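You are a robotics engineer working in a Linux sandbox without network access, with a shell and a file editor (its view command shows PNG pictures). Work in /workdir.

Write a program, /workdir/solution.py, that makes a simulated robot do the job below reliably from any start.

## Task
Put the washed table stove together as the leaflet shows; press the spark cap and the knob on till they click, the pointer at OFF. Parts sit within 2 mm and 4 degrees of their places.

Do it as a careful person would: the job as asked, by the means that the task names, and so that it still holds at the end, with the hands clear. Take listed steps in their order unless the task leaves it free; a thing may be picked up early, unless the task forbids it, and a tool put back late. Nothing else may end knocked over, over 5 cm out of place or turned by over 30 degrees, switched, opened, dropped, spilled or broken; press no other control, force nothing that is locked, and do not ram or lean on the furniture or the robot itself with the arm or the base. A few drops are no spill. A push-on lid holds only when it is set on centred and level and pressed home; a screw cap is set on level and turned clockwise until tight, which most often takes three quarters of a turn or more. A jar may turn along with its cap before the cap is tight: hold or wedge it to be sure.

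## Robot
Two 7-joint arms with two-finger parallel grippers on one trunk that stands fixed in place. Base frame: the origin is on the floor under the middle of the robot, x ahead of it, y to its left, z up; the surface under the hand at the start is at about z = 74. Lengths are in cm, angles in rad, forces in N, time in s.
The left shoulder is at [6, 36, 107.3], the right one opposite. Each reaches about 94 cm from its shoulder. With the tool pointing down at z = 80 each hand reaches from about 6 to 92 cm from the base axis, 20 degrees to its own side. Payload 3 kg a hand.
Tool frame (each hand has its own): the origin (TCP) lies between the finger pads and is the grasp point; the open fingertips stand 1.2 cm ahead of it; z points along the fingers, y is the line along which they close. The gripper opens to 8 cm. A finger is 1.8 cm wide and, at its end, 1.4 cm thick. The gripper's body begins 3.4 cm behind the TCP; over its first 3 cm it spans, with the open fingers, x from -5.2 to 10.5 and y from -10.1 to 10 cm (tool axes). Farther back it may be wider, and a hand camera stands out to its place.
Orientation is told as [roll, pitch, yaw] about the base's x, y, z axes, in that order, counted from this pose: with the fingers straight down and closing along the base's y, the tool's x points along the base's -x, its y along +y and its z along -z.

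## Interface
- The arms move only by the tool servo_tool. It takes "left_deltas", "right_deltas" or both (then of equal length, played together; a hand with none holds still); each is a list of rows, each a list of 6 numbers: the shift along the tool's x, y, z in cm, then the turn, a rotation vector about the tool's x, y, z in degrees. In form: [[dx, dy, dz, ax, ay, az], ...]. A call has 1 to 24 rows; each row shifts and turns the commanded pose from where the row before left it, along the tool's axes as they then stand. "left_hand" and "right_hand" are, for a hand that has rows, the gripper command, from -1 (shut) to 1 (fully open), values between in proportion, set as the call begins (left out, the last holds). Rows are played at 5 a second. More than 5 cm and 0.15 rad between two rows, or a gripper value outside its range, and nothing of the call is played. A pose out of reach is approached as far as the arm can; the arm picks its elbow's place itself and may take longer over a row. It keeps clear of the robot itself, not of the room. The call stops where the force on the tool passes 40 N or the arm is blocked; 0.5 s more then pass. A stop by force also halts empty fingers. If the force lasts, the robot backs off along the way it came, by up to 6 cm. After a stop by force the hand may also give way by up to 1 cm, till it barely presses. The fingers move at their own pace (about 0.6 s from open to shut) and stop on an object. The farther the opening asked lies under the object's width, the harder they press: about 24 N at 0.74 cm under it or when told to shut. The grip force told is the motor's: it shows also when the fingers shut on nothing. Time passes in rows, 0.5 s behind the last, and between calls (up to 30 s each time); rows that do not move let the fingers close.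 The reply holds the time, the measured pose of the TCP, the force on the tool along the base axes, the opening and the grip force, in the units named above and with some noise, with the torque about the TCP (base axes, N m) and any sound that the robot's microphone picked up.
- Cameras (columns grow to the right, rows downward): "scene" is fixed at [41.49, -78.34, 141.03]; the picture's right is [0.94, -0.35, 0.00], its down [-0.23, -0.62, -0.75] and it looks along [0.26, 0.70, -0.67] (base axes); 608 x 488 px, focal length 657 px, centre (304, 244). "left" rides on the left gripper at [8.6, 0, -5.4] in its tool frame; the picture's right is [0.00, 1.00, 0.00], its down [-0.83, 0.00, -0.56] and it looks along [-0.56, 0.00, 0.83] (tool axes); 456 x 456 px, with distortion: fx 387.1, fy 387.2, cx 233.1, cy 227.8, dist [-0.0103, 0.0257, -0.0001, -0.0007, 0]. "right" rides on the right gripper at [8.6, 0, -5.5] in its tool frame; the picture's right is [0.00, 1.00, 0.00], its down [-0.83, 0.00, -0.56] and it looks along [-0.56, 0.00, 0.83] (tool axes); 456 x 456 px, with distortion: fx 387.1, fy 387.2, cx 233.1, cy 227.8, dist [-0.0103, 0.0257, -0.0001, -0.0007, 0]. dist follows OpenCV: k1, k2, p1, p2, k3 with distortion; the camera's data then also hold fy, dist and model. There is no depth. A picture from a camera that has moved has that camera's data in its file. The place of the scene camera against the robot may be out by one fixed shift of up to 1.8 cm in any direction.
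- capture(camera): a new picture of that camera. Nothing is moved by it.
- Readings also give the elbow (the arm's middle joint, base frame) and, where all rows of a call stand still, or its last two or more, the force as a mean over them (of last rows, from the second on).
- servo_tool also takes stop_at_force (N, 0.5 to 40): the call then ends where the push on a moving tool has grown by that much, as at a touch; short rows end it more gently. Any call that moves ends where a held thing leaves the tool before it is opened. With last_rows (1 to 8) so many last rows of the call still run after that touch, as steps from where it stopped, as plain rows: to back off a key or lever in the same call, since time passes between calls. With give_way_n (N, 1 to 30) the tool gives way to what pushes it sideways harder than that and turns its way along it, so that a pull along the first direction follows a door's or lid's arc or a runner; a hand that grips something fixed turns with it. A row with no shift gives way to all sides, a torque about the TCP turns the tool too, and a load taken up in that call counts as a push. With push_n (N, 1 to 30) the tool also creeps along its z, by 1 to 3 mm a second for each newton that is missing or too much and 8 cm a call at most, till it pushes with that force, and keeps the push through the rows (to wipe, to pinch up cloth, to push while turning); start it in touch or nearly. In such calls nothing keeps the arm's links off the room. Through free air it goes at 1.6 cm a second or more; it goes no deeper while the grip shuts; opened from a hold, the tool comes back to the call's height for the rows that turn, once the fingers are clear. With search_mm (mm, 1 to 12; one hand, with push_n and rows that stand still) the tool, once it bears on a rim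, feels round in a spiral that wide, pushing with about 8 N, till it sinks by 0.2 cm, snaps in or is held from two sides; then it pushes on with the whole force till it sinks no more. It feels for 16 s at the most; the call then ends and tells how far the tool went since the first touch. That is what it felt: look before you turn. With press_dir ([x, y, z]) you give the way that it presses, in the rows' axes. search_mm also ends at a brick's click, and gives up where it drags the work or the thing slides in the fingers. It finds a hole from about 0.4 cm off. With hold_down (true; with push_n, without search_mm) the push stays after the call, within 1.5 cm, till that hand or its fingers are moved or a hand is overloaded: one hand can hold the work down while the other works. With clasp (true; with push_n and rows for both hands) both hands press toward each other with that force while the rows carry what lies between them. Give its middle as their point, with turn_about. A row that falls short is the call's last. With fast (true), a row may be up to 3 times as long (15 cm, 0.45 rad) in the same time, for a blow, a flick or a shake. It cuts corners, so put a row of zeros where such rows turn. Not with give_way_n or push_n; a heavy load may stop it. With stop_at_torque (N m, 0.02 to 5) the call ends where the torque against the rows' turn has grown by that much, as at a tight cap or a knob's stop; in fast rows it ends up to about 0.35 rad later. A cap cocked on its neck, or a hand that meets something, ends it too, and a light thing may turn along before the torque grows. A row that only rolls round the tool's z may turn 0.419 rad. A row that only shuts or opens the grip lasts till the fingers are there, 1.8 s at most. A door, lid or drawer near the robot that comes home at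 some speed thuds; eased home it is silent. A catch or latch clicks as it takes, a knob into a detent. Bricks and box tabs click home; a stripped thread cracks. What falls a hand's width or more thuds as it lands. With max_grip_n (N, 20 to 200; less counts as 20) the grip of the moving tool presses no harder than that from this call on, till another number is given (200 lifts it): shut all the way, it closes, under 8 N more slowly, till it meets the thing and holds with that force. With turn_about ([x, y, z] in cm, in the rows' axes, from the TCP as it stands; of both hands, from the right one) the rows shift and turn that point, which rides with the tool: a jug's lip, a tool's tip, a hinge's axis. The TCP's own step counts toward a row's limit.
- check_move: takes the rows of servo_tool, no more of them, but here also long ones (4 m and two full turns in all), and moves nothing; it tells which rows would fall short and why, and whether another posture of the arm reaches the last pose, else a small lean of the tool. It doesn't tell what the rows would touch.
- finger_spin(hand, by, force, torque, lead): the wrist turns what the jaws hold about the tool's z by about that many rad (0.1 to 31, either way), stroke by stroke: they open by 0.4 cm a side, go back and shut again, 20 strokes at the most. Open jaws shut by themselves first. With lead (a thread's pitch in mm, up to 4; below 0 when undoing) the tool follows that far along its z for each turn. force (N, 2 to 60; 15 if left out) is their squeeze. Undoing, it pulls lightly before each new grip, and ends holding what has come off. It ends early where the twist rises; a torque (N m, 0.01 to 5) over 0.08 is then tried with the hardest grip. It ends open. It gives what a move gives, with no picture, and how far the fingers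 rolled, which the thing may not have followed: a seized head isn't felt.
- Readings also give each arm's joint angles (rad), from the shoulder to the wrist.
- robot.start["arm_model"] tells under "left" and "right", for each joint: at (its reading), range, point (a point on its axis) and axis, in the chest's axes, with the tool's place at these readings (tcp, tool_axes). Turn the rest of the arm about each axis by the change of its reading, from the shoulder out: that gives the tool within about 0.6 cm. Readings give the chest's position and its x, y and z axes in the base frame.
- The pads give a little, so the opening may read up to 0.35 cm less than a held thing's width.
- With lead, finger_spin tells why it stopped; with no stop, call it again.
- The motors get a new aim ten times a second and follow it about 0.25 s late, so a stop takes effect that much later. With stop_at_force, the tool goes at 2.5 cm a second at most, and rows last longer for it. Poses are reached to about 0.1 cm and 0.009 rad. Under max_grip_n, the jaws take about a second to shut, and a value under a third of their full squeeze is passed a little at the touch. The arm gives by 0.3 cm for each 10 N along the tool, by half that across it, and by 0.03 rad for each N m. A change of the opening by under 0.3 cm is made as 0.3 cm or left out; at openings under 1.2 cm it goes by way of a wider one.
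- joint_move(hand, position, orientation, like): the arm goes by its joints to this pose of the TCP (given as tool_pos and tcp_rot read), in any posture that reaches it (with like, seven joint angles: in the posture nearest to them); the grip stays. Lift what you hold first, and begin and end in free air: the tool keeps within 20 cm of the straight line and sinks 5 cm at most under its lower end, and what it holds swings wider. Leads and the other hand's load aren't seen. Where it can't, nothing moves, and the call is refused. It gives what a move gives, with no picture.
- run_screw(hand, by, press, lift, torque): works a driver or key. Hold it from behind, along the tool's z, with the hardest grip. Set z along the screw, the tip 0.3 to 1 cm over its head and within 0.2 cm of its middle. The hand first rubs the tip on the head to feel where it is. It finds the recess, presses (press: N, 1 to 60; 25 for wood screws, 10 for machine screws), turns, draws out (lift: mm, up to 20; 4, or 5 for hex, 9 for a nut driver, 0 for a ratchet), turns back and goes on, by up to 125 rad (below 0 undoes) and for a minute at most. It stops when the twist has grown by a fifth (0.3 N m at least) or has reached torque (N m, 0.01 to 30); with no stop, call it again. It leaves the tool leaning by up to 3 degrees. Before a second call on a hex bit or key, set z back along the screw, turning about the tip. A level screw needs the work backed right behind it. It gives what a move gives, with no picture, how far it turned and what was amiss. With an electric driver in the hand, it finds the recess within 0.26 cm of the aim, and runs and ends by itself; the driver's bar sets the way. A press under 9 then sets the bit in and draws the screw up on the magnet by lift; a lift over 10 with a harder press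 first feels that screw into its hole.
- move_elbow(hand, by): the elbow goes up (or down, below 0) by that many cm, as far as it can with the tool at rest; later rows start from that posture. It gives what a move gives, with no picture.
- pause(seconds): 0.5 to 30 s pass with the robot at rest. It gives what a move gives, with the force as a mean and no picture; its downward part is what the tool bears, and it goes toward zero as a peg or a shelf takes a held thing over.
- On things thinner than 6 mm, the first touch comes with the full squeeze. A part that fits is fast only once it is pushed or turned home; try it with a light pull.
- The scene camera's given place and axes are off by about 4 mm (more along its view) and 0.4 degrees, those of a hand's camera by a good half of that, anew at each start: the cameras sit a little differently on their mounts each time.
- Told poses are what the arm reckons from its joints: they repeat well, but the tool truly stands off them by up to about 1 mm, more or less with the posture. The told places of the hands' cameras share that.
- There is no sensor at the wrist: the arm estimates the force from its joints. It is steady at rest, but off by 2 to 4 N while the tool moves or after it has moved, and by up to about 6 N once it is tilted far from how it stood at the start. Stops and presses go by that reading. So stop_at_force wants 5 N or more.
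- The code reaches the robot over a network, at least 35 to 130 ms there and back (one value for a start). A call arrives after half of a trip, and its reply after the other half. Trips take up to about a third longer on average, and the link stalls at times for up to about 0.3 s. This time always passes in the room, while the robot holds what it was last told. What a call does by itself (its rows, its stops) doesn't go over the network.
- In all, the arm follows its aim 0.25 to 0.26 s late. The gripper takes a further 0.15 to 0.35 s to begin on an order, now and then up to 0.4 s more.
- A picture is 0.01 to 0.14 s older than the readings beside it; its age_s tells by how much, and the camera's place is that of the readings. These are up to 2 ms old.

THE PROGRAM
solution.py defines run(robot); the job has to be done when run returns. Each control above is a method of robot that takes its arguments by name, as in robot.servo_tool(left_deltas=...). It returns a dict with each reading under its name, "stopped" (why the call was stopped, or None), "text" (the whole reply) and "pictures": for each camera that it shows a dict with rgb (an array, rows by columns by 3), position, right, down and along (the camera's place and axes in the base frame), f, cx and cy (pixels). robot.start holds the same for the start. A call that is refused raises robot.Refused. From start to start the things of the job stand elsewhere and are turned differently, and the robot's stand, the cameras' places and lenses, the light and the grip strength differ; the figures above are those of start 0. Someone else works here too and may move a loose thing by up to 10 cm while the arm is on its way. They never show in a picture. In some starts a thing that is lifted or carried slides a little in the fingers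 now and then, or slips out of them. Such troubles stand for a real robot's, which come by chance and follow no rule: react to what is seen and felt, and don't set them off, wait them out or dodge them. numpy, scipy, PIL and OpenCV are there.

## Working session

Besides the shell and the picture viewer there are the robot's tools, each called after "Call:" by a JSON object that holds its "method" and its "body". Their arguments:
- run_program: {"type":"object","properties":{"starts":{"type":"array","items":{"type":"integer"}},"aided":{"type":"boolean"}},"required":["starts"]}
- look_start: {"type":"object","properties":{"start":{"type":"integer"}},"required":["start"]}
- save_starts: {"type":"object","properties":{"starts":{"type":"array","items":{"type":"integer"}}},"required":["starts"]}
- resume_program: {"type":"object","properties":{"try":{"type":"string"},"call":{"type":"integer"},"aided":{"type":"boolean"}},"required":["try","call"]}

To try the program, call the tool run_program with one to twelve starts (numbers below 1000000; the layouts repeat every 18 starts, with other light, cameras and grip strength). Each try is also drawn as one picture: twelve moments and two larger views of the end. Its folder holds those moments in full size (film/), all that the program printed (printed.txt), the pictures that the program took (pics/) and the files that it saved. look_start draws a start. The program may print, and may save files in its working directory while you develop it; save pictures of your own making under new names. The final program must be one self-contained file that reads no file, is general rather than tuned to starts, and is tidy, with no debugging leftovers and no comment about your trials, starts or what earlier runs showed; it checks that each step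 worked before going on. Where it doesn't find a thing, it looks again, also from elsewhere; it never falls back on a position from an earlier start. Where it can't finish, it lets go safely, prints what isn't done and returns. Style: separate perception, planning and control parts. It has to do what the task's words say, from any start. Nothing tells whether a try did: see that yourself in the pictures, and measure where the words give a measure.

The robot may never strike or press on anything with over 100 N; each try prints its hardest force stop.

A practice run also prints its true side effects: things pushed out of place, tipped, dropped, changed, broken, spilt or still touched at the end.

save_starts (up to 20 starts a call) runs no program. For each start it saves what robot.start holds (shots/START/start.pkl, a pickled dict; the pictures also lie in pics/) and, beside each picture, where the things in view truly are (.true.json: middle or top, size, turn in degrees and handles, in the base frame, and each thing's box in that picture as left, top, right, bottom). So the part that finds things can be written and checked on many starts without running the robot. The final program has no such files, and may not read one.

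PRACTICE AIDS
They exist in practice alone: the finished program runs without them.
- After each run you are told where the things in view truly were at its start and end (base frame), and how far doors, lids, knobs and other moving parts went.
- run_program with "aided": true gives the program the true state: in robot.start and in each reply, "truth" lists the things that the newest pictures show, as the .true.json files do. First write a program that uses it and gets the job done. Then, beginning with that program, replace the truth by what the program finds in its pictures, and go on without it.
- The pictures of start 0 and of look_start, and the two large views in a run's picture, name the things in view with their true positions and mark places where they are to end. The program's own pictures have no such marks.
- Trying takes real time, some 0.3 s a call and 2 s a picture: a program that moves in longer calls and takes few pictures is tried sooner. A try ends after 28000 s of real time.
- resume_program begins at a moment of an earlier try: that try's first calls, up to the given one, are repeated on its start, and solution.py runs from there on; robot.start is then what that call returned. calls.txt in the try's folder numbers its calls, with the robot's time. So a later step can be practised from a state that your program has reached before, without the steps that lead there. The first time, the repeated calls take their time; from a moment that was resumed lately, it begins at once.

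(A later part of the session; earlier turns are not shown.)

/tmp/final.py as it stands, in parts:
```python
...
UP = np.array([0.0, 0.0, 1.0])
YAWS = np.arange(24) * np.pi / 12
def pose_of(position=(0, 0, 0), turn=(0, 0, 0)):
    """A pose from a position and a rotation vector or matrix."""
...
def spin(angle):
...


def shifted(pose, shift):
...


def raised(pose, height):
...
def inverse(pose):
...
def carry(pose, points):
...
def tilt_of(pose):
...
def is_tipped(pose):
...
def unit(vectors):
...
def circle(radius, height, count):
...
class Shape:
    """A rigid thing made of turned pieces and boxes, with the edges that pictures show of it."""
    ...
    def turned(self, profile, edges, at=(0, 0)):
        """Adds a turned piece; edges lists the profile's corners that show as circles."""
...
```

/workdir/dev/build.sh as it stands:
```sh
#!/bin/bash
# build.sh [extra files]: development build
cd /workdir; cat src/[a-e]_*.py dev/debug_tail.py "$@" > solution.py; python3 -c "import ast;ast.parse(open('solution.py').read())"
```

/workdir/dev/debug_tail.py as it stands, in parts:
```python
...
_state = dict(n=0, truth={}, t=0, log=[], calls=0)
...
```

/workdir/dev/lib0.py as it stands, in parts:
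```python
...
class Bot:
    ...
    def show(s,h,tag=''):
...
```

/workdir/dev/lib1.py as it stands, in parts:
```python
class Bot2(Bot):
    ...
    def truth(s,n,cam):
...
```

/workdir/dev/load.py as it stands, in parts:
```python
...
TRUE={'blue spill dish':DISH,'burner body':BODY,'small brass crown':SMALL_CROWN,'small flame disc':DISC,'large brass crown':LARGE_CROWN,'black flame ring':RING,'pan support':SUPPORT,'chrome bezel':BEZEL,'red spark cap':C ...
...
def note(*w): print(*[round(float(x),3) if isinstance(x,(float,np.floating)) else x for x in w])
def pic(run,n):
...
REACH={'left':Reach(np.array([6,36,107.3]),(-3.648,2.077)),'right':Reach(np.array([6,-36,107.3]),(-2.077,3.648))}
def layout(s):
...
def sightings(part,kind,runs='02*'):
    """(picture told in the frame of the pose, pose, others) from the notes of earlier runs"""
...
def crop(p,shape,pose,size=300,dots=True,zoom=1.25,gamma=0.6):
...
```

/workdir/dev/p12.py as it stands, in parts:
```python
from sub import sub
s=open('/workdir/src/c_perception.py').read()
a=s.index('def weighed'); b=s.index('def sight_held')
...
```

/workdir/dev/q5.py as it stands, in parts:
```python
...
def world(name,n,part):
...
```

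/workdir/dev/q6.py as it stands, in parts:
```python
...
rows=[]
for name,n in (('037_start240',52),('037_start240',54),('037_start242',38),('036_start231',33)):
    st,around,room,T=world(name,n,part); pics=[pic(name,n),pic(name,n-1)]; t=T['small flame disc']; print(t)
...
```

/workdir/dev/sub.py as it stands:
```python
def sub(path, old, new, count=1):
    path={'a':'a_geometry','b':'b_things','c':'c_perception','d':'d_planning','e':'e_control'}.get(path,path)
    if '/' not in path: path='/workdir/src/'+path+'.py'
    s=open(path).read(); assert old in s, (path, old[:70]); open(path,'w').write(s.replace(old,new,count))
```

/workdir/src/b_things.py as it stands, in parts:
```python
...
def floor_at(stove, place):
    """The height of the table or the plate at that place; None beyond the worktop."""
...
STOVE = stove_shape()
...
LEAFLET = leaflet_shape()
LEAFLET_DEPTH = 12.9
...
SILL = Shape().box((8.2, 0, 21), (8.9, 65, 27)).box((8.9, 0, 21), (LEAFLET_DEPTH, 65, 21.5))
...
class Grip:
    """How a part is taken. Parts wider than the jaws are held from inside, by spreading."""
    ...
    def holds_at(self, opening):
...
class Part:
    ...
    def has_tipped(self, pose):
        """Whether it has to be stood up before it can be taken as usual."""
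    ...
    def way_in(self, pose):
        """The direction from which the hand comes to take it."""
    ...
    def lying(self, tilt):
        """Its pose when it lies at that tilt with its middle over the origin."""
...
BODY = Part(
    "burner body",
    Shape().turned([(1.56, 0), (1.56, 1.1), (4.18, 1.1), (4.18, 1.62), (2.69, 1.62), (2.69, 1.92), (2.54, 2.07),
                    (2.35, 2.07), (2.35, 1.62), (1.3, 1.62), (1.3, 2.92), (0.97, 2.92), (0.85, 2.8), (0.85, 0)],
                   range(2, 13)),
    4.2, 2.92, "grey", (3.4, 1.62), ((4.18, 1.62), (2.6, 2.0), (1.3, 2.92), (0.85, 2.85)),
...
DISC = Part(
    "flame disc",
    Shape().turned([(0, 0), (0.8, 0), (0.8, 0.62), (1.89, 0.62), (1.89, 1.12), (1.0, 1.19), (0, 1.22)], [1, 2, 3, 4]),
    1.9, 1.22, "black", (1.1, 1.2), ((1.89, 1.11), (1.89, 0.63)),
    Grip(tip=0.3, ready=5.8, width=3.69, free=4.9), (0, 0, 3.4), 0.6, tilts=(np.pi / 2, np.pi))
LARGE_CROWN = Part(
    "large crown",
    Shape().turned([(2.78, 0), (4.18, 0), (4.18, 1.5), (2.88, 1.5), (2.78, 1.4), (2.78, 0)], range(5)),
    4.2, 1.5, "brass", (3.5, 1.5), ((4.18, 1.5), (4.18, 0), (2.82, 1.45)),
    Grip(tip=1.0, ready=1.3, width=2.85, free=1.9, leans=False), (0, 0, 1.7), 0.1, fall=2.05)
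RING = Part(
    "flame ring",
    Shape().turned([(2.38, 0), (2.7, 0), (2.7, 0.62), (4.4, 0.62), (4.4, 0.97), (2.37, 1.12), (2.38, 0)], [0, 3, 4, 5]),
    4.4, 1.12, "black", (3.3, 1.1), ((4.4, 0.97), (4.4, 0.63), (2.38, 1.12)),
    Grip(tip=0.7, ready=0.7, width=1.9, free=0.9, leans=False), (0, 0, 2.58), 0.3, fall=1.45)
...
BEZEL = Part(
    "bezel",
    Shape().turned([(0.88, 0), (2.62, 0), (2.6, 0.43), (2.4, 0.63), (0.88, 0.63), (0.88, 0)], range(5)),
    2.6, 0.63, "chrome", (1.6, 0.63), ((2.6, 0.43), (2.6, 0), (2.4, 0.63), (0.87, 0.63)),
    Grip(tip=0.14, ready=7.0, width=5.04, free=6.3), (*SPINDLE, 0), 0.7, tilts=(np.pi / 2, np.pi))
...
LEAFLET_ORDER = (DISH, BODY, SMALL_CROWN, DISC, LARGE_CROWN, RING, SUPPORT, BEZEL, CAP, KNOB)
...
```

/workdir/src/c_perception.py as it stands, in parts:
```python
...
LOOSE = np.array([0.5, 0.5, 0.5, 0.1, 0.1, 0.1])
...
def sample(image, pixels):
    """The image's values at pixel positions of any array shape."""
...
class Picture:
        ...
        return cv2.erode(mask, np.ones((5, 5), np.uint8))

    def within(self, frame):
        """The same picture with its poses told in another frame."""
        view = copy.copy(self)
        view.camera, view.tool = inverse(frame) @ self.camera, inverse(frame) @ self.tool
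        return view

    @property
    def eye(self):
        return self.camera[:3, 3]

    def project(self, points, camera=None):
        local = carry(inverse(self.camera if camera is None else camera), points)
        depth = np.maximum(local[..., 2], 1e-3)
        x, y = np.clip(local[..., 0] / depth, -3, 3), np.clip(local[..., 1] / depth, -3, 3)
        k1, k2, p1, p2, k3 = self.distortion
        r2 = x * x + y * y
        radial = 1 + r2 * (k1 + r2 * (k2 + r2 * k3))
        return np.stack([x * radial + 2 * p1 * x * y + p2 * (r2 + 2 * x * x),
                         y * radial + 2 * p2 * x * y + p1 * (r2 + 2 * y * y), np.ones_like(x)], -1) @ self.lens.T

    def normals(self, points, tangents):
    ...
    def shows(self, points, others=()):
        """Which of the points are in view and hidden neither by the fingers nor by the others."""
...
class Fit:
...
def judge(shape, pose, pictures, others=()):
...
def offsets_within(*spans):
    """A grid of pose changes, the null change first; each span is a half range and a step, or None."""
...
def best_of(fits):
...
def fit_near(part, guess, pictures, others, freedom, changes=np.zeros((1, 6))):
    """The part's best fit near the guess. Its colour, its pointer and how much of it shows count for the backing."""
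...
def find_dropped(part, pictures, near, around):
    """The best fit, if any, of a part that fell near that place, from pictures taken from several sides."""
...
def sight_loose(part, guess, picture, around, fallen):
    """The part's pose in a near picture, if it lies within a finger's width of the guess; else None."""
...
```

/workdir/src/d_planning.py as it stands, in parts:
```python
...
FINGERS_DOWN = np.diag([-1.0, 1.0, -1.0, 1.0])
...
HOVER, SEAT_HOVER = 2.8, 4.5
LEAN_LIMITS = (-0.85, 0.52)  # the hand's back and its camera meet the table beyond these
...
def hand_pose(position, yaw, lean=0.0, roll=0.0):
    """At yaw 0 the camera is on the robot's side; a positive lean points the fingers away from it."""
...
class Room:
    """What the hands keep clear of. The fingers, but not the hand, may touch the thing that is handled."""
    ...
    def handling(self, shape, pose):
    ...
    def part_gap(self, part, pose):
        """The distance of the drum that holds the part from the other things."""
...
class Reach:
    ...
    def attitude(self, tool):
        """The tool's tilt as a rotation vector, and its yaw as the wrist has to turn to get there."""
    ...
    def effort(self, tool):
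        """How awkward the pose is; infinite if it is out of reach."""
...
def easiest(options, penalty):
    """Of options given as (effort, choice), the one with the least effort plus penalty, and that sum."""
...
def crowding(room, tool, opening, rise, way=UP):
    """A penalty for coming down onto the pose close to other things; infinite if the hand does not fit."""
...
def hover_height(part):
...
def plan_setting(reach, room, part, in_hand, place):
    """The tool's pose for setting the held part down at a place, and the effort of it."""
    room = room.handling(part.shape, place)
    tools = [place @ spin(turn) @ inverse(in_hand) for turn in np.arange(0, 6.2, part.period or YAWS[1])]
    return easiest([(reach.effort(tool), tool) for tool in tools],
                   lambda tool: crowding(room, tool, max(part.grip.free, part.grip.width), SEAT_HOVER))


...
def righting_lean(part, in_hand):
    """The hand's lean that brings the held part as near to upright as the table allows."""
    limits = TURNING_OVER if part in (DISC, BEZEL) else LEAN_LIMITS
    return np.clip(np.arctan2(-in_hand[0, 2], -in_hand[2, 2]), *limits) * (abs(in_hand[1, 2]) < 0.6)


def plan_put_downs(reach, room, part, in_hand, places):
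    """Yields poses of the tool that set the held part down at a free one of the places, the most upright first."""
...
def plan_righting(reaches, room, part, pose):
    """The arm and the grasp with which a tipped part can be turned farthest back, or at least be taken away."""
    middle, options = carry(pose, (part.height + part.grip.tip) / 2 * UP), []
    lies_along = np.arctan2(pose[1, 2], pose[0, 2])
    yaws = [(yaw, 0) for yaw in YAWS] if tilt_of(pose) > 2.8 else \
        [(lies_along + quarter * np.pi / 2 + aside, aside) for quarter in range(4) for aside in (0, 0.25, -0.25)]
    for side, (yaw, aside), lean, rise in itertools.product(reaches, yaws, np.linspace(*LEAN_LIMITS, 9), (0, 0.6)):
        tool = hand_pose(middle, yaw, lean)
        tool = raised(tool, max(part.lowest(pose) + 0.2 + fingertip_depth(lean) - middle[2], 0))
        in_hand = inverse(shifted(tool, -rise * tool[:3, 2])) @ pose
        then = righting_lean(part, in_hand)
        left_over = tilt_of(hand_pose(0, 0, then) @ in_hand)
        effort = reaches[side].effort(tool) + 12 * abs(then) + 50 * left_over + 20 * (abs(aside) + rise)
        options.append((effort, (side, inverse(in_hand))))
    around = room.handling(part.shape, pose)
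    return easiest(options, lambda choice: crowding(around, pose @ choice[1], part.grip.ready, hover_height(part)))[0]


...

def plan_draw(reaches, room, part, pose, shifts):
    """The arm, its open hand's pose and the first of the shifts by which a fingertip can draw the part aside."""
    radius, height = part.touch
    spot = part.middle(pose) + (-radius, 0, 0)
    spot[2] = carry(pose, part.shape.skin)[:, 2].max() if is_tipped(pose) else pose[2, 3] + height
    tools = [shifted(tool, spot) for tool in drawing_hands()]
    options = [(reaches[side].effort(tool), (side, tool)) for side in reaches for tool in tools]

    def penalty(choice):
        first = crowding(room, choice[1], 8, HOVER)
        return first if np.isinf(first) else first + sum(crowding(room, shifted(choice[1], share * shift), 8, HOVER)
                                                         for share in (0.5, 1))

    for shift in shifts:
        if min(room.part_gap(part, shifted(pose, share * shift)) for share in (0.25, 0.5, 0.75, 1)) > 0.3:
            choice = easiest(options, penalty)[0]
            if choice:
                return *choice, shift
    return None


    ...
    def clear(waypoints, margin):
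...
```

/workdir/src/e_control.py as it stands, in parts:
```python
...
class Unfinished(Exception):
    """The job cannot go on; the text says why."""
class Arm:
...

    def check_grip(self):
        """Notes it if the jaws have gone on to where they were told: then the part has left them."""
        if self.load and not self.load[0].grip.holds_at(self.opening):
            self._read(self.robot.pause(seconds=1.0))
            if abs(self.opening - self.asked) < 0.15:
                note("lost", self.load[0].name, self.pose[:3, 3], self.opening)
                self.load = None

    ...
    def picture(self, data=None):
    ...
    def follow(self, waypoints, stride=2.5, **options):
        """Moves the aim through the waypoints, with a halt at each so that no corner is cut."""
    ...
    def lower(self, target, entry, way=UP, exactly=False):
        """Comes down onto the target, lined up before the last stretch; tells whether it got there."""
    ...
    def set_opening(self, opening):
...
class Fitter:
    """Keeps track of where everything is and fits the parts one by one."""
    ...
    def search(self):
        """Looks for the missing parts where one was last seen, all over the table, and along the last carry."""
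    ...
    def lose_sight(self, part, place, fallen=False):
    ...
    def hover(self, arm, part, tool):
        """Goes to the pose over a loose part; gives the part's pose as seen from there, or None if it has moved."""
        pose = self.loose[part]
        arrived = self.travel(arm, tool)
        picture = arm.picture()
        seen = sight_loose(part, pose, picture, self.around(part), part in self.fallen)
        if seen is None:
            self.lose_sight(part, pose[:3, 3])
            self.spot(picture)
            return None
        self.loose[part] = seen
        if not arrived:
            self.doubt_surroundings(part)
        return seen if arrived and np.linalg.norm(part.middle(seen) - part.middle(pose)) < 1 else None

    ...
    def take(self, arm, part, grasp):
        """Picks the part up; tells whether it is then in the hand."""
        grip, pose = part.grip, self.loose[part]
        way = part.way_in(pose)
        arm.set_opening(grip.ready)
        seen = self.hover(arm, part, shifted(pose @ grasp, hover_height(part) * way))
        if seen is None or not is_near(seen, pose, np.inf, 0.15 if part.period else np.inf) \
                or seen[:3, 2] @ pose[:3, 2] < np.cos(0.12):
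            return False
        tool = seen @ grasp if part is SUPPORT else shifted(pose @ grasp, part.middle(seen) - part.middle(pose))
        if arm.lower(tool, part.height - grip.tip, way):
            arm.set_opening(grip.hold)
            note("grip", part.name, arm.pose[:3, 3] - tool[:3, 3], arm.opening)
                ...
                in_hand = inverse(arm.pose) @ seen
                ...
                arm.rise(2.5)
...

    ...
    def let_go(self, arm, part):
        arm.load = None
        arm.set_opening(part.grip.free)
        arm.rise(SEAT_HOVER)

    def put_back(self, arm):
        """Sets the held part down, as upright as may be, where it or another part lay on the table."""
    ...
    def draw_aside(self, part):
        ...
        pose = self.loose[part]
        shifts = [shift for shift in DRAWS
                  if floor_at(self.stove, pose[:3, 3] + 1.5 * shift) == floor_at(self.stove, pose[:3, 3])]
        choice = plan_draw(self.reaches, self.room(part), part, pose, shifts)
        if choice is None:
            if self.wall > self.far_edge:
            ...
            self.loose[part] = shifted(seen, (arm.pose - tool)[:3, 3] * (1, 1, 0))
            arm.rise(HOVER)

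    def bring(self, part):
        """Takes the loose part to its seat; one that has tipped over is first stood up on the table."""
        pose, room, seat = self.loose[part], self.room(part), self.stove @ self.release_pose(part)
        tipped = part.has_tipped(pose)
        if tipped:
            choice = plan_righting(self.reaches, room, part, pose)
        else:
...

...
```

View /workdir/dev/m1.png

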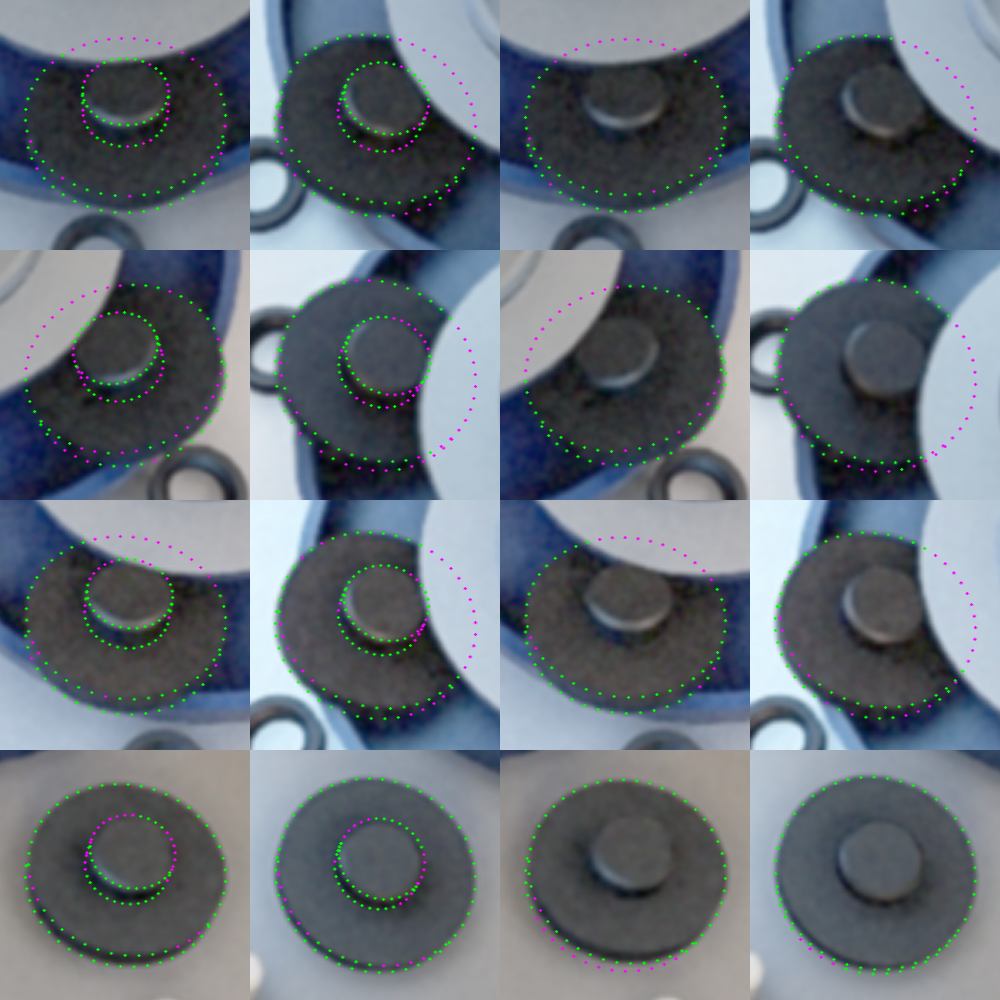

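```bash
cd /workdir/dev && grep -h "large crown" ../runs/037_start235/notes.txt | cut -c1-170; python3 - <<'E'
from load import *
def last(name,key):
    n=len(glob.glob(f'/workdir/runs/{name}/p*.pkl'))-1
    print(pic(name,n).truth[key])
last('037_start235','large brass crown')
ims=[]
S=[(p,x) for p,x in sightings(LARGE_CROWN,'standing','037_start235')]
for p,x in S[:3]: ims.append(crop(p,LARGE_CROWN.shape,x,330,dots=False)); print(p.truth['large brass crown'].get('tilt'))
while len(ims)<3: ims.append(ims[0]*0)
S=[(p,x) for p,x in sightings(RING,'standing','037_start238')]
for p,x in S[:3]: ims.append(crop(p,RING.shape,x,330,dots=False,gamma=0.45)); print(p.truth['black flame ring'].get('tilt'))
cv2.imwrite('m1.png',np.vstack([np.hstack(ims[:3]),np.hstack(ims[3:6])]))
E
```

```text
[298s c157 p37] faults large crown {'not fitted'}
[298s c157 p37] plan large crown right (array([0., 0., 0.]), np.float64(2.220446049250313e-16))
[317s c162 p38] standing large crown [ 47.458 -27.874  74.006] 0.0 0.841 229
[327s c166 p38] grip large crown [-0.008 -0.026 -0.046] 2.75
[333s c168 p38] SABOTAGE release large crown 0.728 [ -3.658 -10.203   8.254]
[342s c174 p38] lost large crown [60.92 11.08 87.39] 4.49
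[342s c175 p39] seated large crown [0.002 0.012 0.001] -0.0 0.293 202 anyhow [-0.609 -1.021  0.498] 0.101 0.279
[346s c178 p40] seated large crown [0.002 0.017 0.002] -0.0 0.319 211 anyhow [-0.316 -0.438  0.226] 0.124 0.345
[349s c180 p41] seated large crown [ 0.015  0.007 -0.   ] -0.0 0.298 211 anyhow [ 0.046  0.09  -0.021] 0.108 0.339
[353s c182 p42] seated large crown [ 0.007  0.033 -0.   ] 0.0 0.343 210 anyhow [-0.453  0.015  0.407] 0.148 0.371
[363s c187 p44] seated large crown [-0.004  0.021  0.   ] -0.0 0.298 210 anyhow [-0.494 -0.583  0.588] 0.126 0.356
[363s c187 p44] faults large crown {'not fitted'}
[382s c195 p46] dropped large crown  0
[413s c197 p47] dropped large crown  0
[444s c199 p48] dropped large crown [57.574 -9.077 74.776] 0.00:0.87 [57.59  -8.95  74.908] 0.01:0.84 2
[444s c199 p48] TRUTH large crown ([57.5, -8.8, 74.7], 180) got (array([57.574, -9.077, 74.776]), 0) 54.5
[444s c199 p48] faults large crown {'not fitted'}
[444s c199 p48] plan large crown left (array([0., 0., 0.]), np.float64(-1.0471975511965976))
[458s c203 p49] standing large crown [57.468 -8.836 74.042] 0.0 0.713 227
[468s c207 p49] grip large crown [-0.028 -0.034 -0.032] 2.69
[469s c209 p50] held large crown [ 0.08  -0.071  2.189] [ 0.003 -0.     0.   ] 0.748 157 slid [ 0.058 -0.061  2.203] [ 0.006 -0.002  0.   ] 0.631
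[473s c211 p51] held large crown [ 0.098 -0.075  2.183] [-0.002  0.002 -0.   ] 0.781 156 slid [ 0.1   -0.075  2.182] [-0.002  0.002  0.   ] 0.781
[479s c216 p51] set large crown True [ 0.024  0.026 -0.035] [0.002 0.005 0.003]
[482s c219 p52] seated large crown [-0.101 -0.04  -0.   ] 0.0 0.807 209 anyhow [-0.093 -0.038 -0.008] 0.005 0.802
[482s c219 p52] faults large crown set()
[1372s c561 p129] faults large crown set()
{'name': 'large brass crown', 'centre': [60.9, 11.0, 81.4], 'size': [8.4, 8.4, 1.5], 'yaw': 83.0, 'tilt': 180, 'foot_top_z': [80.7, 82.2]}
0
180
0
0
180
```

View /workdir/dev/m1.png

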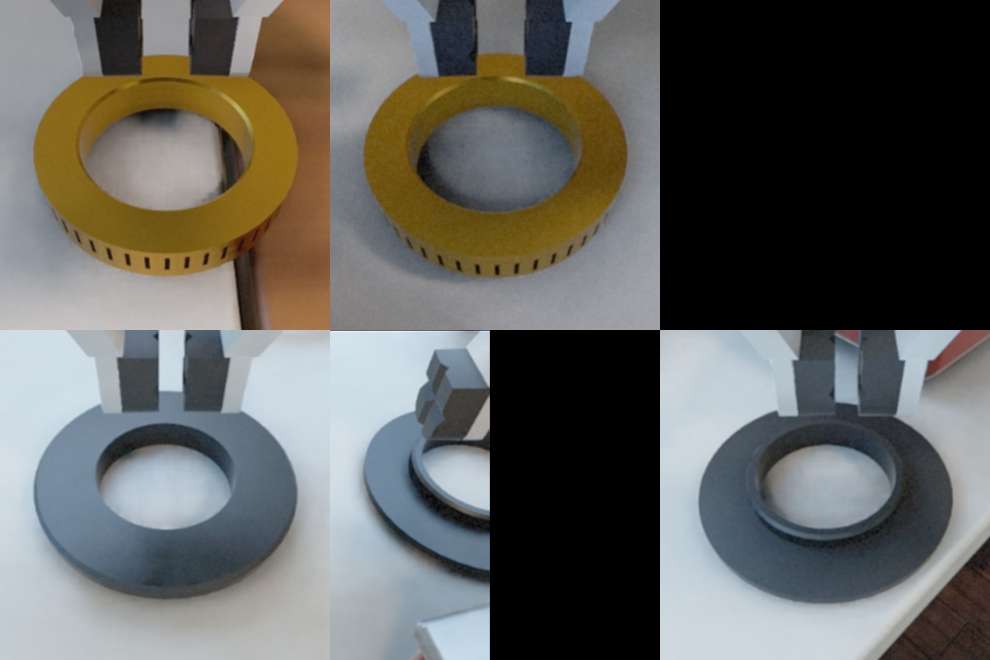

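```bash
cd /workdir/dev && cat > q10.py <<'E'
from load import *
S=sightings(LARGE_CROWN,'standing','037_start235')+sightings(LARGE_CROWN,'standing','034*')
rows=[]
for p,x in S:
    a0=np.arctan2(*(p.eye-x[:3,3])[1::-1]); A=a0+np.linspace(-0.9,0.9,400); Z=np.linspace(1.7,-0.2,77)
    P=np.stack([4.18*np.cos(A)[None]+0*Z[:,None],4.18*np.sin(A)[None]+0*Z[:,None],Z[:,None]+0*A[None]],-1)
    t=sample(p.tones,p.project(carry(x,P))); rows.append(np.clip((np.exp(t)-25)*1.5,0,255).astype(np.uint8)[:,:,::-1])
    g=t.mean(2); prof=np.abs(g-cv2.GaussianBlur(g,(0,0),8,sigmaY=0.1)).mean(1); w=np.maximum(prof-0.5*prof.max(),0)
    print(p.truth['large brass crown'].get('tilt'),round((w@Z)/w.sum(),2),Z[w>0].min().round(2),Z[w>0].max().round(2),prof.max().round(3))
rows=rows[:14]
cv2.imwrite('m1.png',np.hstack([np.vstack(rows[:7]),np.vstack(rows[7:14])]))
E
python3 q10.py
```

```text
0 0.82 0.48 1.18 0.185
180 0.56 0.2 0.9 0.166
0 0.82 0.45 1.15 0.112
0 0.82 0.48 1.18 0.207
0 0.82 0.48 1.18 0.17
0 0.83 0.48 1.2 0.095
0 0.83 0.48 1.18 0.185
0 0.82 0.48 1.18 0.159
0 0.81 0.48 1.15 0.2
0 0.83 0.48 1.18 0.165
0 0.82 0.48 1.15 0.18
0 0.82 0.48 1.18 0.172
0 0.83 0.48 1.18 0.17
0 0.82 0.48 1.18 0.169
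```

View /workdir/dev/m1.png

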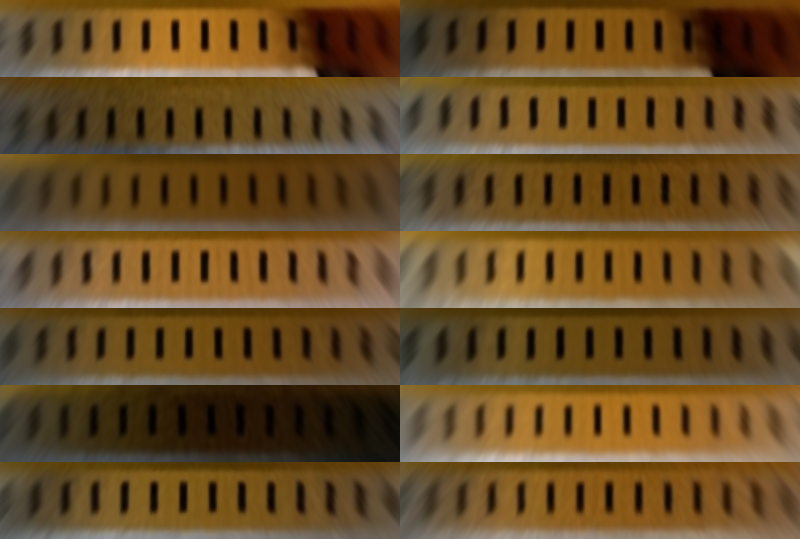

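```bash
cd /workdir && cp -r src src_bak22 && cd dev && cat > p23.py <<'E'
from sub import sub
# ---- shapes
sub('b','''    tilts: tuple = ()    # the tilts at which it can come to lie after a fall
''','''    tilts: tuple = ()    # the tilts at which a small part can come to lie after a fall
    wall: Grip = None    # how a wide part is taken to be turned over
''')
sub('b','''        return bool(self.tilts) and is_tipped(pose)
''','''        return pose[2, 2] < 0 if self.wall else bool(self.tilts) and is_tipped(pose)

    def grip_in(self, pose):
        """How it is taken when it lies so."""
        return self.wall if self.wall and self.has_tipped(pose) else self.grip
''')
sub('b','''free=1.9, leans=False), (0, 0, 1.7), 0.1, fall=2.05)''','''free=1.9, leans=False), (0, 0, 1.7), 0.1, fall=2.05,
    wall=Grip(tip=0.0, ready=3.4, width=1.45, free=3.2, offset=3.45))''')
sub('b','''free=0.9, leans=False), (0, 0, 2.58), 0.3, fall=1.45)''','''free=0.9, leans=False), (0, 0, 2.58), 0.3, fall=1.45,
    wall=Grip(tip=0.0, ready=3.8, width=2.05, free=3.6, offset=3.3))''')
sub('b','''RESTS_ON = {''','''FLAT = (DISC, LARGE_CROWN, RING, BEZEL)
UNDERSIDES = {part: Shape().turned([(radius, 0), (radius, 0.62)], [0, 1]) for part, radius in ((DISC, 0.8), (RING, 2.7))}
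RESTS_ON = {''')
# ---- perception
sub('c','''def fit_fallen(''','''def slot_height(pose, picture):
    """How high on the large crown's wall its flame slots show."""
    eye, heights = carry(inverse(pose), picture.eye), np.linspace(0.1, 1.4, 53)
    facing = pose @ spin(np.arctan2(eye[1], eye[0]) - 0.8)
    wall = np.stack([circle(LARGE_CROWN.rims[0][0], height, 1440)[:370] for height in heights])
    light = sample(picture.tones.mean(2), picture.project(carry(facing, wall)))
    ripple = np.abs(light - cv2.blur(light, (25, 1))).mean(1)
    weights = np.maximum(ripple - ripple.max() / 2, 1e-9)
    return weights @ heights / weights.sum()


def either_side(part, found, pictures, around):
    """The fit of a part that seems upright, turned over if its slots sit low or its underside shows."""
    if found.pose[2, 2] < 0.3:
        return found
    over = found.pose @ pose_of((0, 0, part.rims[0][1] + part.rims[1][1]), (np.pi, 0, 0))
    if part is LARGE_CROWN and np.linalg.norm(pictures[0].eye - over[:3, 3]) < 20:
        note("slots", slot_height(found.pose, pictures[0]))
        return Fit(over, found.backing, found.count) if slot_height(found.pose, pictures[0]) < 0.71 else found
    for rival in fits_askew(part, over, pictures, around) if part in UNDERSIDES else ():
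        note("underside", part.name, judge(UNDERSIDES[part], rival.pose, pictures, around.things).backing, rival.backing)
        if judge(UNDERSIDES[part], rival.pose, pictures, around.things).backing > 0.33:
            return Fit(rival.pose, max(rival.backing, found.backing), rival.count)
    return found


def fit_fallen(''')
sub('c','''len(fits))
    return best_of(fits)
''','''len(fits))
    return either_side(part, best_of(fits), pictures, around) if fits else None
''')
sub('c','''            note("rival", found.pose[:3, 3], tilt_of(found.pose), found.backing)
''','''            note("rival", found.pose[:3, 3], tilt_of(found.pose), found.backing)
        found = either_side(part, found, [picture], around)
''')
E
python3 p23.py; cat > q11.py <<'E'
"""either_side on logged hover pictures and searches"""
from q5 import *
import load
from multiprocessing import Pool
log=[]; load.note=lambda *w: log.append(w)
def one(job):
    name,n,pname,v,kind=job; part=[p for p in LEAFLET_ORDER if p.name==pname][0]; key=[k for k in TRUE if TRUE[k] is part][0]
    st,around,room,T=world(name,n,part); log.clear()
    if kind=='standing': pose=sight_loose(part,pose_of(v[:3]),pic(name,n),around,True)
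    else:
        pics=[pic(name,n),pic(name,n-1)]; near=pics[0].eye+27*pics[0].camera[:3,2]; near[2]=74 if near[2]<76.5 else 79
        pose=find_dropped(part,pics,near,around).pose
    w=[l for l in log if l[0] in('underside','slots')]
    return f"{name[:3]}/{name[9:]}:{n} {kind[:5]} {pname:11} true {T[key].get('tilt',0):3} got {pose is not None and round(np.degrees(tilt_of(pose)))} {[round(float(x),2) for x in w[0][1:] if not isinstance(x,str)] if w else ''}"
jobs=[]
for d in sorted(sum((glob.glob(f'/workdir/runs/{r}*') for r in sys.argv[1:]),[])):
    for l in open(d+'/notes.txt'):
        m=re.match(r'\[.* p(\d+)\] (standing|dropped) (flame disc|flame ring|large crown) \[(.*)',l)
        if m:
            v=[float(x) for x in re.findall(r'-?\d+\.\d*(?:e-?\d+)?',m.group(4))[:5]]
            if v[4]>0.41 and (m.group(2)=='standing' or m.group(3)=='flame disc'): jobs.append((os.path.basename(d),int(m.group(1)),m.group(3),v,m.group(2)))
with Pool(2) as P: R=P.map(one,jobs,1)
print('\n'.join(sorted(R,key=lambda r:r.split(' ',2)[2])))
E
timeout 570 python3 q11.py 037 036_start231
```

```text
037/243:29 stand flame disc  true   0 got 0 [0.01, 0.46]
037/238:47 dropp flame disc  true   0 got 0 [0.02, 0.44]
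037/236:40 stand flame disc  true   0 got 0 [0.03, 0.48]
037/238:43 stand flame disc  true   0 got 0 [0.05, 0.48]
037/239:37 stand flame disc  true   0 got 0 [0.07, 0.5]
037/238:48 stand flame disc  true   0 got 0 [0.08, 0.49]
036/231:31 stand flame disc  true   0 got 0 [0.1, 0.5]
037/241:31 stand flame disc  true   0 got 0 [0.11, 0.51]
036/231:37 stand flame disc  true   0 got 0 [0.11, 0.53]
036/231:36 dropp flame disc  true   0 got 0 [0.12, 0.48]
036/231:41 dropp flame disc  true   0 got 0 [0.12, 0.49]
036/231:42 stand flame disc  true   0 got 0 [0.12, 0.53]
037/240:44 stand flame disc  true   0 got 0 [0.13, 0.51]
037/239:45 stand flame disc  true   0 got 0 [0.14, 0.54]
037/235:34 stand flame disc  true   0 got 0 [0.15, 0.55]
037/235:33 dropp flame disc  true   0 got 0 [0.16, 0.49]
037/242:30 stand flame disc  true   0 got 0 [0.16, 0.52]
037/235:31 stand flame disc  true   0 got 0 [0.17, 0.52]
037/239:43 dropp flame disc  true   0 got 11 [0.04, 0.47]
037/240:52 dropp flame disc  true 155 got 155 [0.4, 0.46]
037/240:53 dropp flame disc  true 155 got 156 [0.43, 0.48]
037/240:54 dropp flame disc  true 155 got 157 [0.39, 0.45]
037/240:72 dropp flame disc  true 155 got 158 [0.48, 0.53]
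037/242:38 dropp flame disc  true 156 got 158 
037/239:39 dropp flame disc  true 180 got 170 [0.59, 0.74]
036/231:33 dropp flame disc  true 180 got 179 [0.58, 0.72]
037/239:40 stand flame disc  true 180 got 180 
037/239:41 stand flame disc  true 180 got False 
036/231:34 stand flame disc  true 180 got False [0.46, 0.36]
037/243:36 stand flame ring  true   0 got 0 [0.01, 0.5]
037/236:61 stand flame ring  true   0 got 0 [0.02, 0.46]
037/236:71 stand flame ring  true   0 got 0 [0.02, 0.48]
037/239:54 stand flame ring  true   0 got 0 [0.04, 0.48]
036/231:67 stand flame ring  true   0 got 0 [0.06, 0.48]
037/238:67 stand flame ring  true   0 got 0 [0.08, 0.57]
037/235:53 stand flame ring  true   0 got 0 [0.11, 0.49]
037/241:51 stand flame ring  true   0 got 0 [0.11, 0.49]
037/241:64 stand flame ring  true   0 got 0 [0.15, 0.56]
037/238:80 stand flame ring  true   0 got 180 [0.4, 0.79]
037/235:86 stand flame ring  true  10 got 10 [0.18, 0.5]
037/238:81 stand flame ring  true 180 got 0 [0.2, 0.38]
037/236:57 stand large crown true   0 got 0 [0.81]
037/236:44 stand large crown true   0 got 0 [0.82]
037/238:52 stand large crown true   0 got 0 [0.82]
037/238:63 stand large crown true   0 got 0 [0.82]
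037/241:37 stand large crown true   0 got 0 [0.82]
037/243:33 stand large crown true   0 got 0 [0.82]
036/231:63 stand large crown true   0 got 0 [0.83]
037/235:38 stand large crown true   0 got 0 [0.83]
037/239:49 stand large crown true   0 got 0 [0.83]
037/241:46 stand large crown true   0 got 0 [0.83]
036/231:46 stand large crown true   0 got 0 [0.84]
037/235:49 stand large crown true 180 got 180 [0.56]
```

```bash
cd /workdir/dev && cat > p24.py <<'E'
from sub import sub
s=open('/workdir/src/c_perception.py').read()
old=s[s.index('    for rival in fits_askew(part, over'):s.index('def fit_fallen(')]
sub('c',old,'''    if part in UNDERSIDES:
        rival = fit_near(part, over, pictures, around.things, LOOSE, offsets_within(*[(0.6, 0.15)] * 3))
        note("underside", part.name, judge(UNDERSIDES[part], rival.pose, pictures, around.things).backing, rival.backing)
        if judge(UNDERSIDES[part], rival.pose, pictures, around.things).backing > 0.3:
            return Fit(rival.pose, max(rival.backing, found.backing), rival.count)
    return found


''')
# ---- planning
sub('d','''    room = room.handling(part.shape, place)
    tools = [place @ spin(turn) @ inverse(in_hand) for turn in np.arange(0, 6.2, part.period or YAWS[1])]
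    return easiest([(reach.effort(tool), tool) for tool in tools],
                   lambda tool: crowding(room, tool, max(part.grip.free, part.grip.width), SEAT_HOVER))
''','''    room, grip = room.handling(part.shape, place), part.grip_in(FINGERS_DOWN @ in_hand)
    tools = [place @ spin(turn) @ inverse(in_hand) for turn in np.arange(0, 6.2, part.period or YAWS[1])]

    def penalty(tool):
        opening = max(grip.free, grip.width)
        if grip is part.wall and np.isinf(reach.effort(tool @ BACK_OUT) + crowding(room, tool @ BACK_OUT, opening, 0)):
            return np.inf
        return crowding(room, tool, opening, SEAT_HOVER)

    return easiest([(reach.effort(tool), tool) for tool in tools], penalty)
''')
sub('d','''DRAWS = ''','''BACK_OUT = pose_of((0, 0, -7))  # takes the finger out of a wide part that is let go on its edge
DRAWS = ''')
sub('d','if part in (DISC, BEZEL) else LEAN_LIMITS','if part in FLAT else LEAN_LIMITS')
sub('d','''    middle, options = carry(pose, (part.height + part.grip.tip) / 2 * UP), []
''','''    grip = part.grip_in(pose)
    middle, options = carry(pose, (part.height + grip.tip) / 2 * UP), []
''')
sub('d','''    for side, (yaw, aside), lean, rise in itertools.product(reaches, yaws, np.linspace(*LEAN_LIMITS, 9), (0, 0.6)):
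        tool = hand_pose(middle, yaw, lean)
''','''    leans, flanks = np.linspace(*LEAN_LIMITS, 9), {grip.offset, -grip.offset}
    for side, (yaw, aside), lean, flank, rise in itertools.product(reaches, yaws, leans, flanks, (0, 0.6)):
        tool = hand_pose(middle, yaw, lean) @ pose_of((0, flank, 0))
''')
sub('d','pose @ choice[1], part.grip.ready, hover_height(part)))[0]','pose @ choice[1], grip.ready, hover_height(part)))[0]')
sub('d','''    for shift in shifts:
        if min(room.part_gap(part, shifted(pose, share * shift)) for share in (0.25, 0.5, 0.75, 1)) > 0.3:
''','''    leaned_on = [shape for shape, place in room.things
                 if Room(room.floor, room.front, room.wall, [(shape, place)]).part_gap(part, pose) < 0.3]
    for shift in shifts:
        if min(room.part_gap(part, shifted(pose, share * shift)) for share in (0.25, 0.5, 0.75, 1)) > 0.3:
''')
E
python3 - <<'E'
s=open('/workdir/dev/p24.py').read()
s=s[:s.index("sub('d','''    for shift in shifts:")]
open('/workdir/dev/p24.py','w').write(s)
E
python3 p24.py; timeout 570 python3 q11.py 037 036_start231 | grep -v "large crown" | awk '{print}' | grep -v "true   0 got 0 \[0.[01]"
```

```text
037/239:43 dropp flame disc  true   0 got 11 [0.04, 0.52]
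037/240:52 dropp flame disc  true 155 got 156 [0.41, 0.52]
037/240:53 dropp flame disc  true 155 got 156 [0.42, 0.52]
037/240:54 dropp flame disc  true 155 got 157 [0.38, 0.5]
037/240:72 dropp flame disc  true 155 got 157 [0.48, 0.58]
037/242:38 dropp flame disc  true 156 got 158 
036/231:34 stand flame disc  true 180 got 165 [0.73, 0.56]
037/239:39 dropp flame disc  true 180 got 171 [0.58, 0.78]
036/231:33 dropp flame disc  true 180 got 179 [0.58, 0.77]
037/239:40 stand flame disc  true 180 got 180 
037/239:41 stand flame disc  true 180 got False 
037/238:80 stand flame ring  true   0 got 180 [0.4, 0.84]
037/235:86 stand flame ring  true  10 got 10 [0.16, 0.61]
037/238:81 stand flame ring  true 180 got 180 [0.3, 0.85]
```

```bash
cd /workdir/dev && cat > p25.py <<'E'
from sub import sub
sub('c','''        note("underside", part.name, judge(UNDERSIDES[part], rival.pose, pictures, around.things).backing, rival.backing)
        if judge(UNDERSIDES[part], rival.pose, pictures, around.things).backing > 0.3:
''','''        underside = judge(UNDERSIDES[part], rival.pose, pictures, around.things)
        note("underside", part.name, underside.backing, rival.backing, found.backing)
        if underside.backing + max(rival.backing - found.backing, 0) > 0.33:
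''')
sub('d','''def plan_draw(reaches, room, part, pose, shifts):
    """The arm, its open hand's pose and the first of the shifts by which a fingertip can draw the part aside."""
''','''def is_wedged(stove, part, pose):
    """Whether a small part has slid into the dish and under the burner body's flange."""
    x, y, z = carry(inverse(stove) @ pose, part.shape.skin).T
    return bool(part.tilts) and np.any((np.hypot(x, y) < BODY.radius - 0.2) & (z < 1.2))


def free_draws(room, stove, part, pose):
    """The shifts by which the part can be drawn along; a wedged one comes out over the dish's rim."""
    if is_wedged(stove, part, pose):
        return [3.5 * unit((pose - stove)[:3, 3] * (1, 1, 0))]
    return [shift for shift in DRAWS if floor_at(stove, pose[:3, 3] + 1.5 * shift) == floor_at(stove, pose[:3, 3])
            and min(room.part_gap(part, shifted(pose, share * shift)) for share in (0.25, 0.5, 0.75, 1)) > 0.3]


def plan_draw(reaches, room, stove, part, pose):
    """The arm, its open hand's pose and the shift by which a fingertip can draw the part aside."""
''')
sub('d','''    for shift in shifts:
        if min(room.part_gap(part, shifted(pose, share * shift)) for share in (0.25, 0.5, 0.75, 1)) > 0.3:
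            choice = easiest(options, penalty)[0]
            if choice:
                return *choice, shift
''','''    for shift in free_draws(room, stove, part, pose):
        choice = easiest(options, penalty)[0]
        if choice:
            return *choice, shift
''')
sub('e','''        shifts = [shift for shift in DRAWS
                  if floor_at(self.stove, pose[:3, 3] + 1.5 * shift) == floor_at(self.stove, pose[:3, 3])]
        choice = plan_draw(self.reaches, self.room(part), part, pose, shifts)
''','''        choice = plan_draw(self.reaches, self.room(part), self.stove, part, pose)
''')
sub('e','''            arm.rise(HOVER)

    def bring''','''            arm.rise(HOVER)
            if part in self.fallen:
                self.lose_sight(part, self.loose[part][:3, 3])

    def bring''')
sub('e','''        if tipped:
            choice = plan_righting(''','''        if is_wedged(self.stove, part, pose):
            choice = None
        elif tipped:
            choice = plan_righting(''')
sub('e','''    def check_grip(self):''','''    @property
    def grip(self):
        """How the part in the hand is held."""
        part, in_hand = self.load
        return part.grip_in(FINGERS_DOWN @ in_hand)

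    def check_grip(self):''')
sub('e','not self.load[0].grip.holds_at(self.opening)','not self.grip.holds_at(self.opening)')
sub('e','''        grip, pose = part.grip, self.loose[part]
        way = part.way_in(pose)
''','''        pose = self.loose[part]
        grip, way = part.grip_in(pose), part.way_in(pose)
''')
sub('e','''        arm.load = None
        arm.set_opening(part.grip.free)
        arm.rise(SEAT_HOVER)
''','''        grip, arm.load = arm.grip, None
        arm.set_opening(grip.free)
        if grip is part.wall:
            arm.follow([arm.aim @ BACK_OUT], 1.0, **arm.GUARD)
        arm.rise(SEAT_HOVER)
''')
E
python3 p25.py; cat > hook_over.py <<'E'


def _turn_over(self, part):
    """takes the upright wide part by its wall and turns it upside down, as a fall might"""
    global righting_lean
    pose, room = self.loose[part], self.room(part)
    fake = pose @ pose_of((0, 0, part.height), (np.pi, 0, 0))
    choice = plan_righting(self.reaches, room, part, fake)
    note("SABOTAGE", part.name, choice and (choice[0], self.reaches[choice[0]].attitude(fake @ choice[1])))
    if not choice: return
    arm = self.arms[choice[0]]; tool = fake @ choice[1]
    arm.set_opening(part.wall.ready)
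    seen = self.hover(arm, part, raised(tool, 3.2))
    if seen is None: return
    tool = shifted(tool, part.middle(seen) - part.middle(pose))
    arm.lower(tool, 1.2); arm.set_opening(0); note("wall grip", arm.opening)
    arm.load = (part, inverse(choice[1])); self.cleared.append(pose_of((*part.middle(seen)[:2], self.floor))); del self.loose[part]
    arm.rise(2.5); self.put_back(arm)
    self.lose_sight(part, arm.pose[:3, 3], fallen=True)
    self.search()
    note("TIPPED", part.name, part.middle(self.loose[part]), tilt_of(self.loose[part]), [t for n, t in _state['truth'].items() if n.split()[-1] == part.name.split()[-1] and 'small' not in n])


_fit_part0 = Fitter.fit_part
def _fit_part(self, part):
    if _TIPS.pop(part, 0):
        if self.missing: self.search()
        if part in self.loose: _turn_over(self, part)
    _fit_part0(self, part)
    if part is RING: raise Unfinished("enough")
Fitter.fit_part = _fit_part
_TIPS = {LARGE_CROWN: 1, RING: 1}
E
cat > q7.py <<'E'
from q5 import *
for name,n in (('037_start240',52),('037_start242',38)):
    st,around,room,T=world(name,n,DISC)
    f=find_dropped(DISC,[pic(name,n),pic(name,n-1)],st[:3,3],around)
    c=plan_draw(REACH,room,st,DISC,f.pose); print(is_wedged(st,DISC,f.pose),c and (c[0],REACH[c[0]].attitude(c[1]),c[1][:3,3],c[2]))
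for s in range(0,18,3):
    st,L,loose=layout(s)
    for part in (LARGE_CROWN,RING):
        if part not in loose: continue
        gone=LEAFLET_ORDER[:LEAFLET_ORDER.index(part)]
        things=[(STOVE,st),(LEAFLET,L)]+[(q.shape,st@q.home if q in gone else x) for q,x in loose.items() if q is not part]
        room=Room(74,st[0,3]-23,L[0,3]+LEAFLET_DEPTH,things+[(SILL,pose_of(L[:3,3]))])
        pose=pose_of(loose[part][:3,3])@part.lying(np.pi); t=time.time()
        c=plan_righting(REACH,room,part,pose)
        if not c: print(s,part.name,None); continue
        downs=list(itertools.islice(plan_put_downs(REACH[c[0]],room,part,inverse(c[1]),[loose[q] for q in (*gone,part) if q in loose]),2))
        print(s,part.name,c[0],REACH[c[0]].attitude(pose@c[1]),[(d[:3,3],round(tilt_of(d@inverse(c[1])),2)) for d in downs],round(time.time()-t,1))
E
python3 q7.py
```

```text
dropped flame disc [61.97  4.57 80.1 ] 0.44:0.56 [62.13  4.44 80.53] 2.74:0.48 [61.96  4.6  80.01] 0.25:0.43 11
underside flame disc 0.414 0.521 0.562
True ('left', (array([0., 0., 0.]), np.float64(0.0)), array([62.14,  9.09, 82.58]), array([-2.62,  2.32,  0.  ]))
dropped flame disc [53.17 20.31 80.6 ] 2.77:0.63 [53.17 20.3  80.6 ] 2.77:0.63 [53.1  20.45 80.09] 0.17:0.51 12
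True ('left', (array([0., 0., 0.]), np.float64(4.440892098500626e-16)), array([53.17, 24.96, 82.65]), array([-1.93,  2.92,  0.  ]))
0 large crown right (array([-0.5 , -0.13,  0.  ]), np.float64(-1.3089969389957479)) [(array([ 69.58, -25.63,  78.63]), np.float64(1.27)), (array([ 56.94, -39.66,  78.63]), np.float64(1.27))] 0.4
0 flame ring left (array([ 0.45, -0.26,  0.  ]), np.float64(1.0471975511965974)) [(array([55.64, 29.49, 78.63]), np.float64(1.27)), (array([56.94, 12.94, 78.63]), np.float64(1.27))] 0.4
3 large crown right (array([-0.45, -0.26,  0.  ]), np.float64(-1.0471975511965976)) [(array([ 70.9 , -16.58,  78.63]), np.float64(1.27)), (array([ 54.2 , -14.62,  78.63]), np.float64(1.27))] 0.4
3 flame ring left (array([ 0.45, -0.26,  0.  ]), np.float64(1.0471975511965972)) [(array([63.38, 37.81, 78.63]), np.float64(1.27)), (array([ 73.4 , -18.85,  78.63]), np.float64(1.27))] 0.4
6 large crown right (array([-0.5 , -0.13,  0.  ]), np.float64(-1.3089969389957476)) [(array([ 65.61, -22.17,  78.63]), np.float64(1.27)), (array([ 51.29, -20.81,  78.63]), np.float64(1.27))] 0.4
6 flame ring left (array([ 0.5 , -0.13,  0.  ]), np.float64(1.3089969389957474)) [(array([ 67.43, -23.94,  78.63]), np.float64(1.27)), (array([ 53.07, -22.62,  78.63]), np.float64(1.27))] 0.4
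9 large crown right (array([ 0.52, -0.  ,  0.  ]), np.float64(1.5707963267948966)) [(array([ 57.14, -12.  ,  78.63]), np.float64(1.27)), (array([ 50.75, -21.19,  78.63]), np.float64(1.27))] 0.5
9 flame ring left (array([ 0.5 , -0.13,  0.  ]), np.float64(1.308996938995747)) [(array([55.53, 37.09, 78.63]), np.float64(1.27)), (array([52.47, 25.69, 78.63]), np.float64(1.27))] 0.4
12 large crown right (array([-0.45, -0.26,  0.  ]), np.float64(-1.0471975511965974)) [(array([52.82, -7.12, 78.63]), np.float64(1.27)), (array([ 46.52, -19.98,  78.63]), np.float64(1.27))] 0.4
12 flame ring left (array([-0.45, -0.26,  0.  ]), np.float64(-1.0471975511965976)) [(array([47.83, 43.57, 78.63]), np.float64(1.27)), (array([ 64.84, -11.96,  78.63]), np.float64(1.27))] 0.4
15 large crown right (array([ 0.5 , -0.13,  0.  ]), np.float64(1.308996938995747)) [(array([ 50.88, -39.78,  78.63]), np.float64(1.27)), (array([50.4 , 10.36, 78.63]), np.float64(1.27))] 0.4
15 flame ring left (array([ 0.5 , -0.13,  0.  ]), np.float64(1.3089969389957474)) [(array([54.78, 31.32, 78.63]), np.float64(1.27)), (array([49.99, 14.8 , 78.63]), np.float64(1.27))] 0.4
```

```bash
cd /workdir && bash dev/build.sh dev/hook_over.py
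```

```text
(no output)
```

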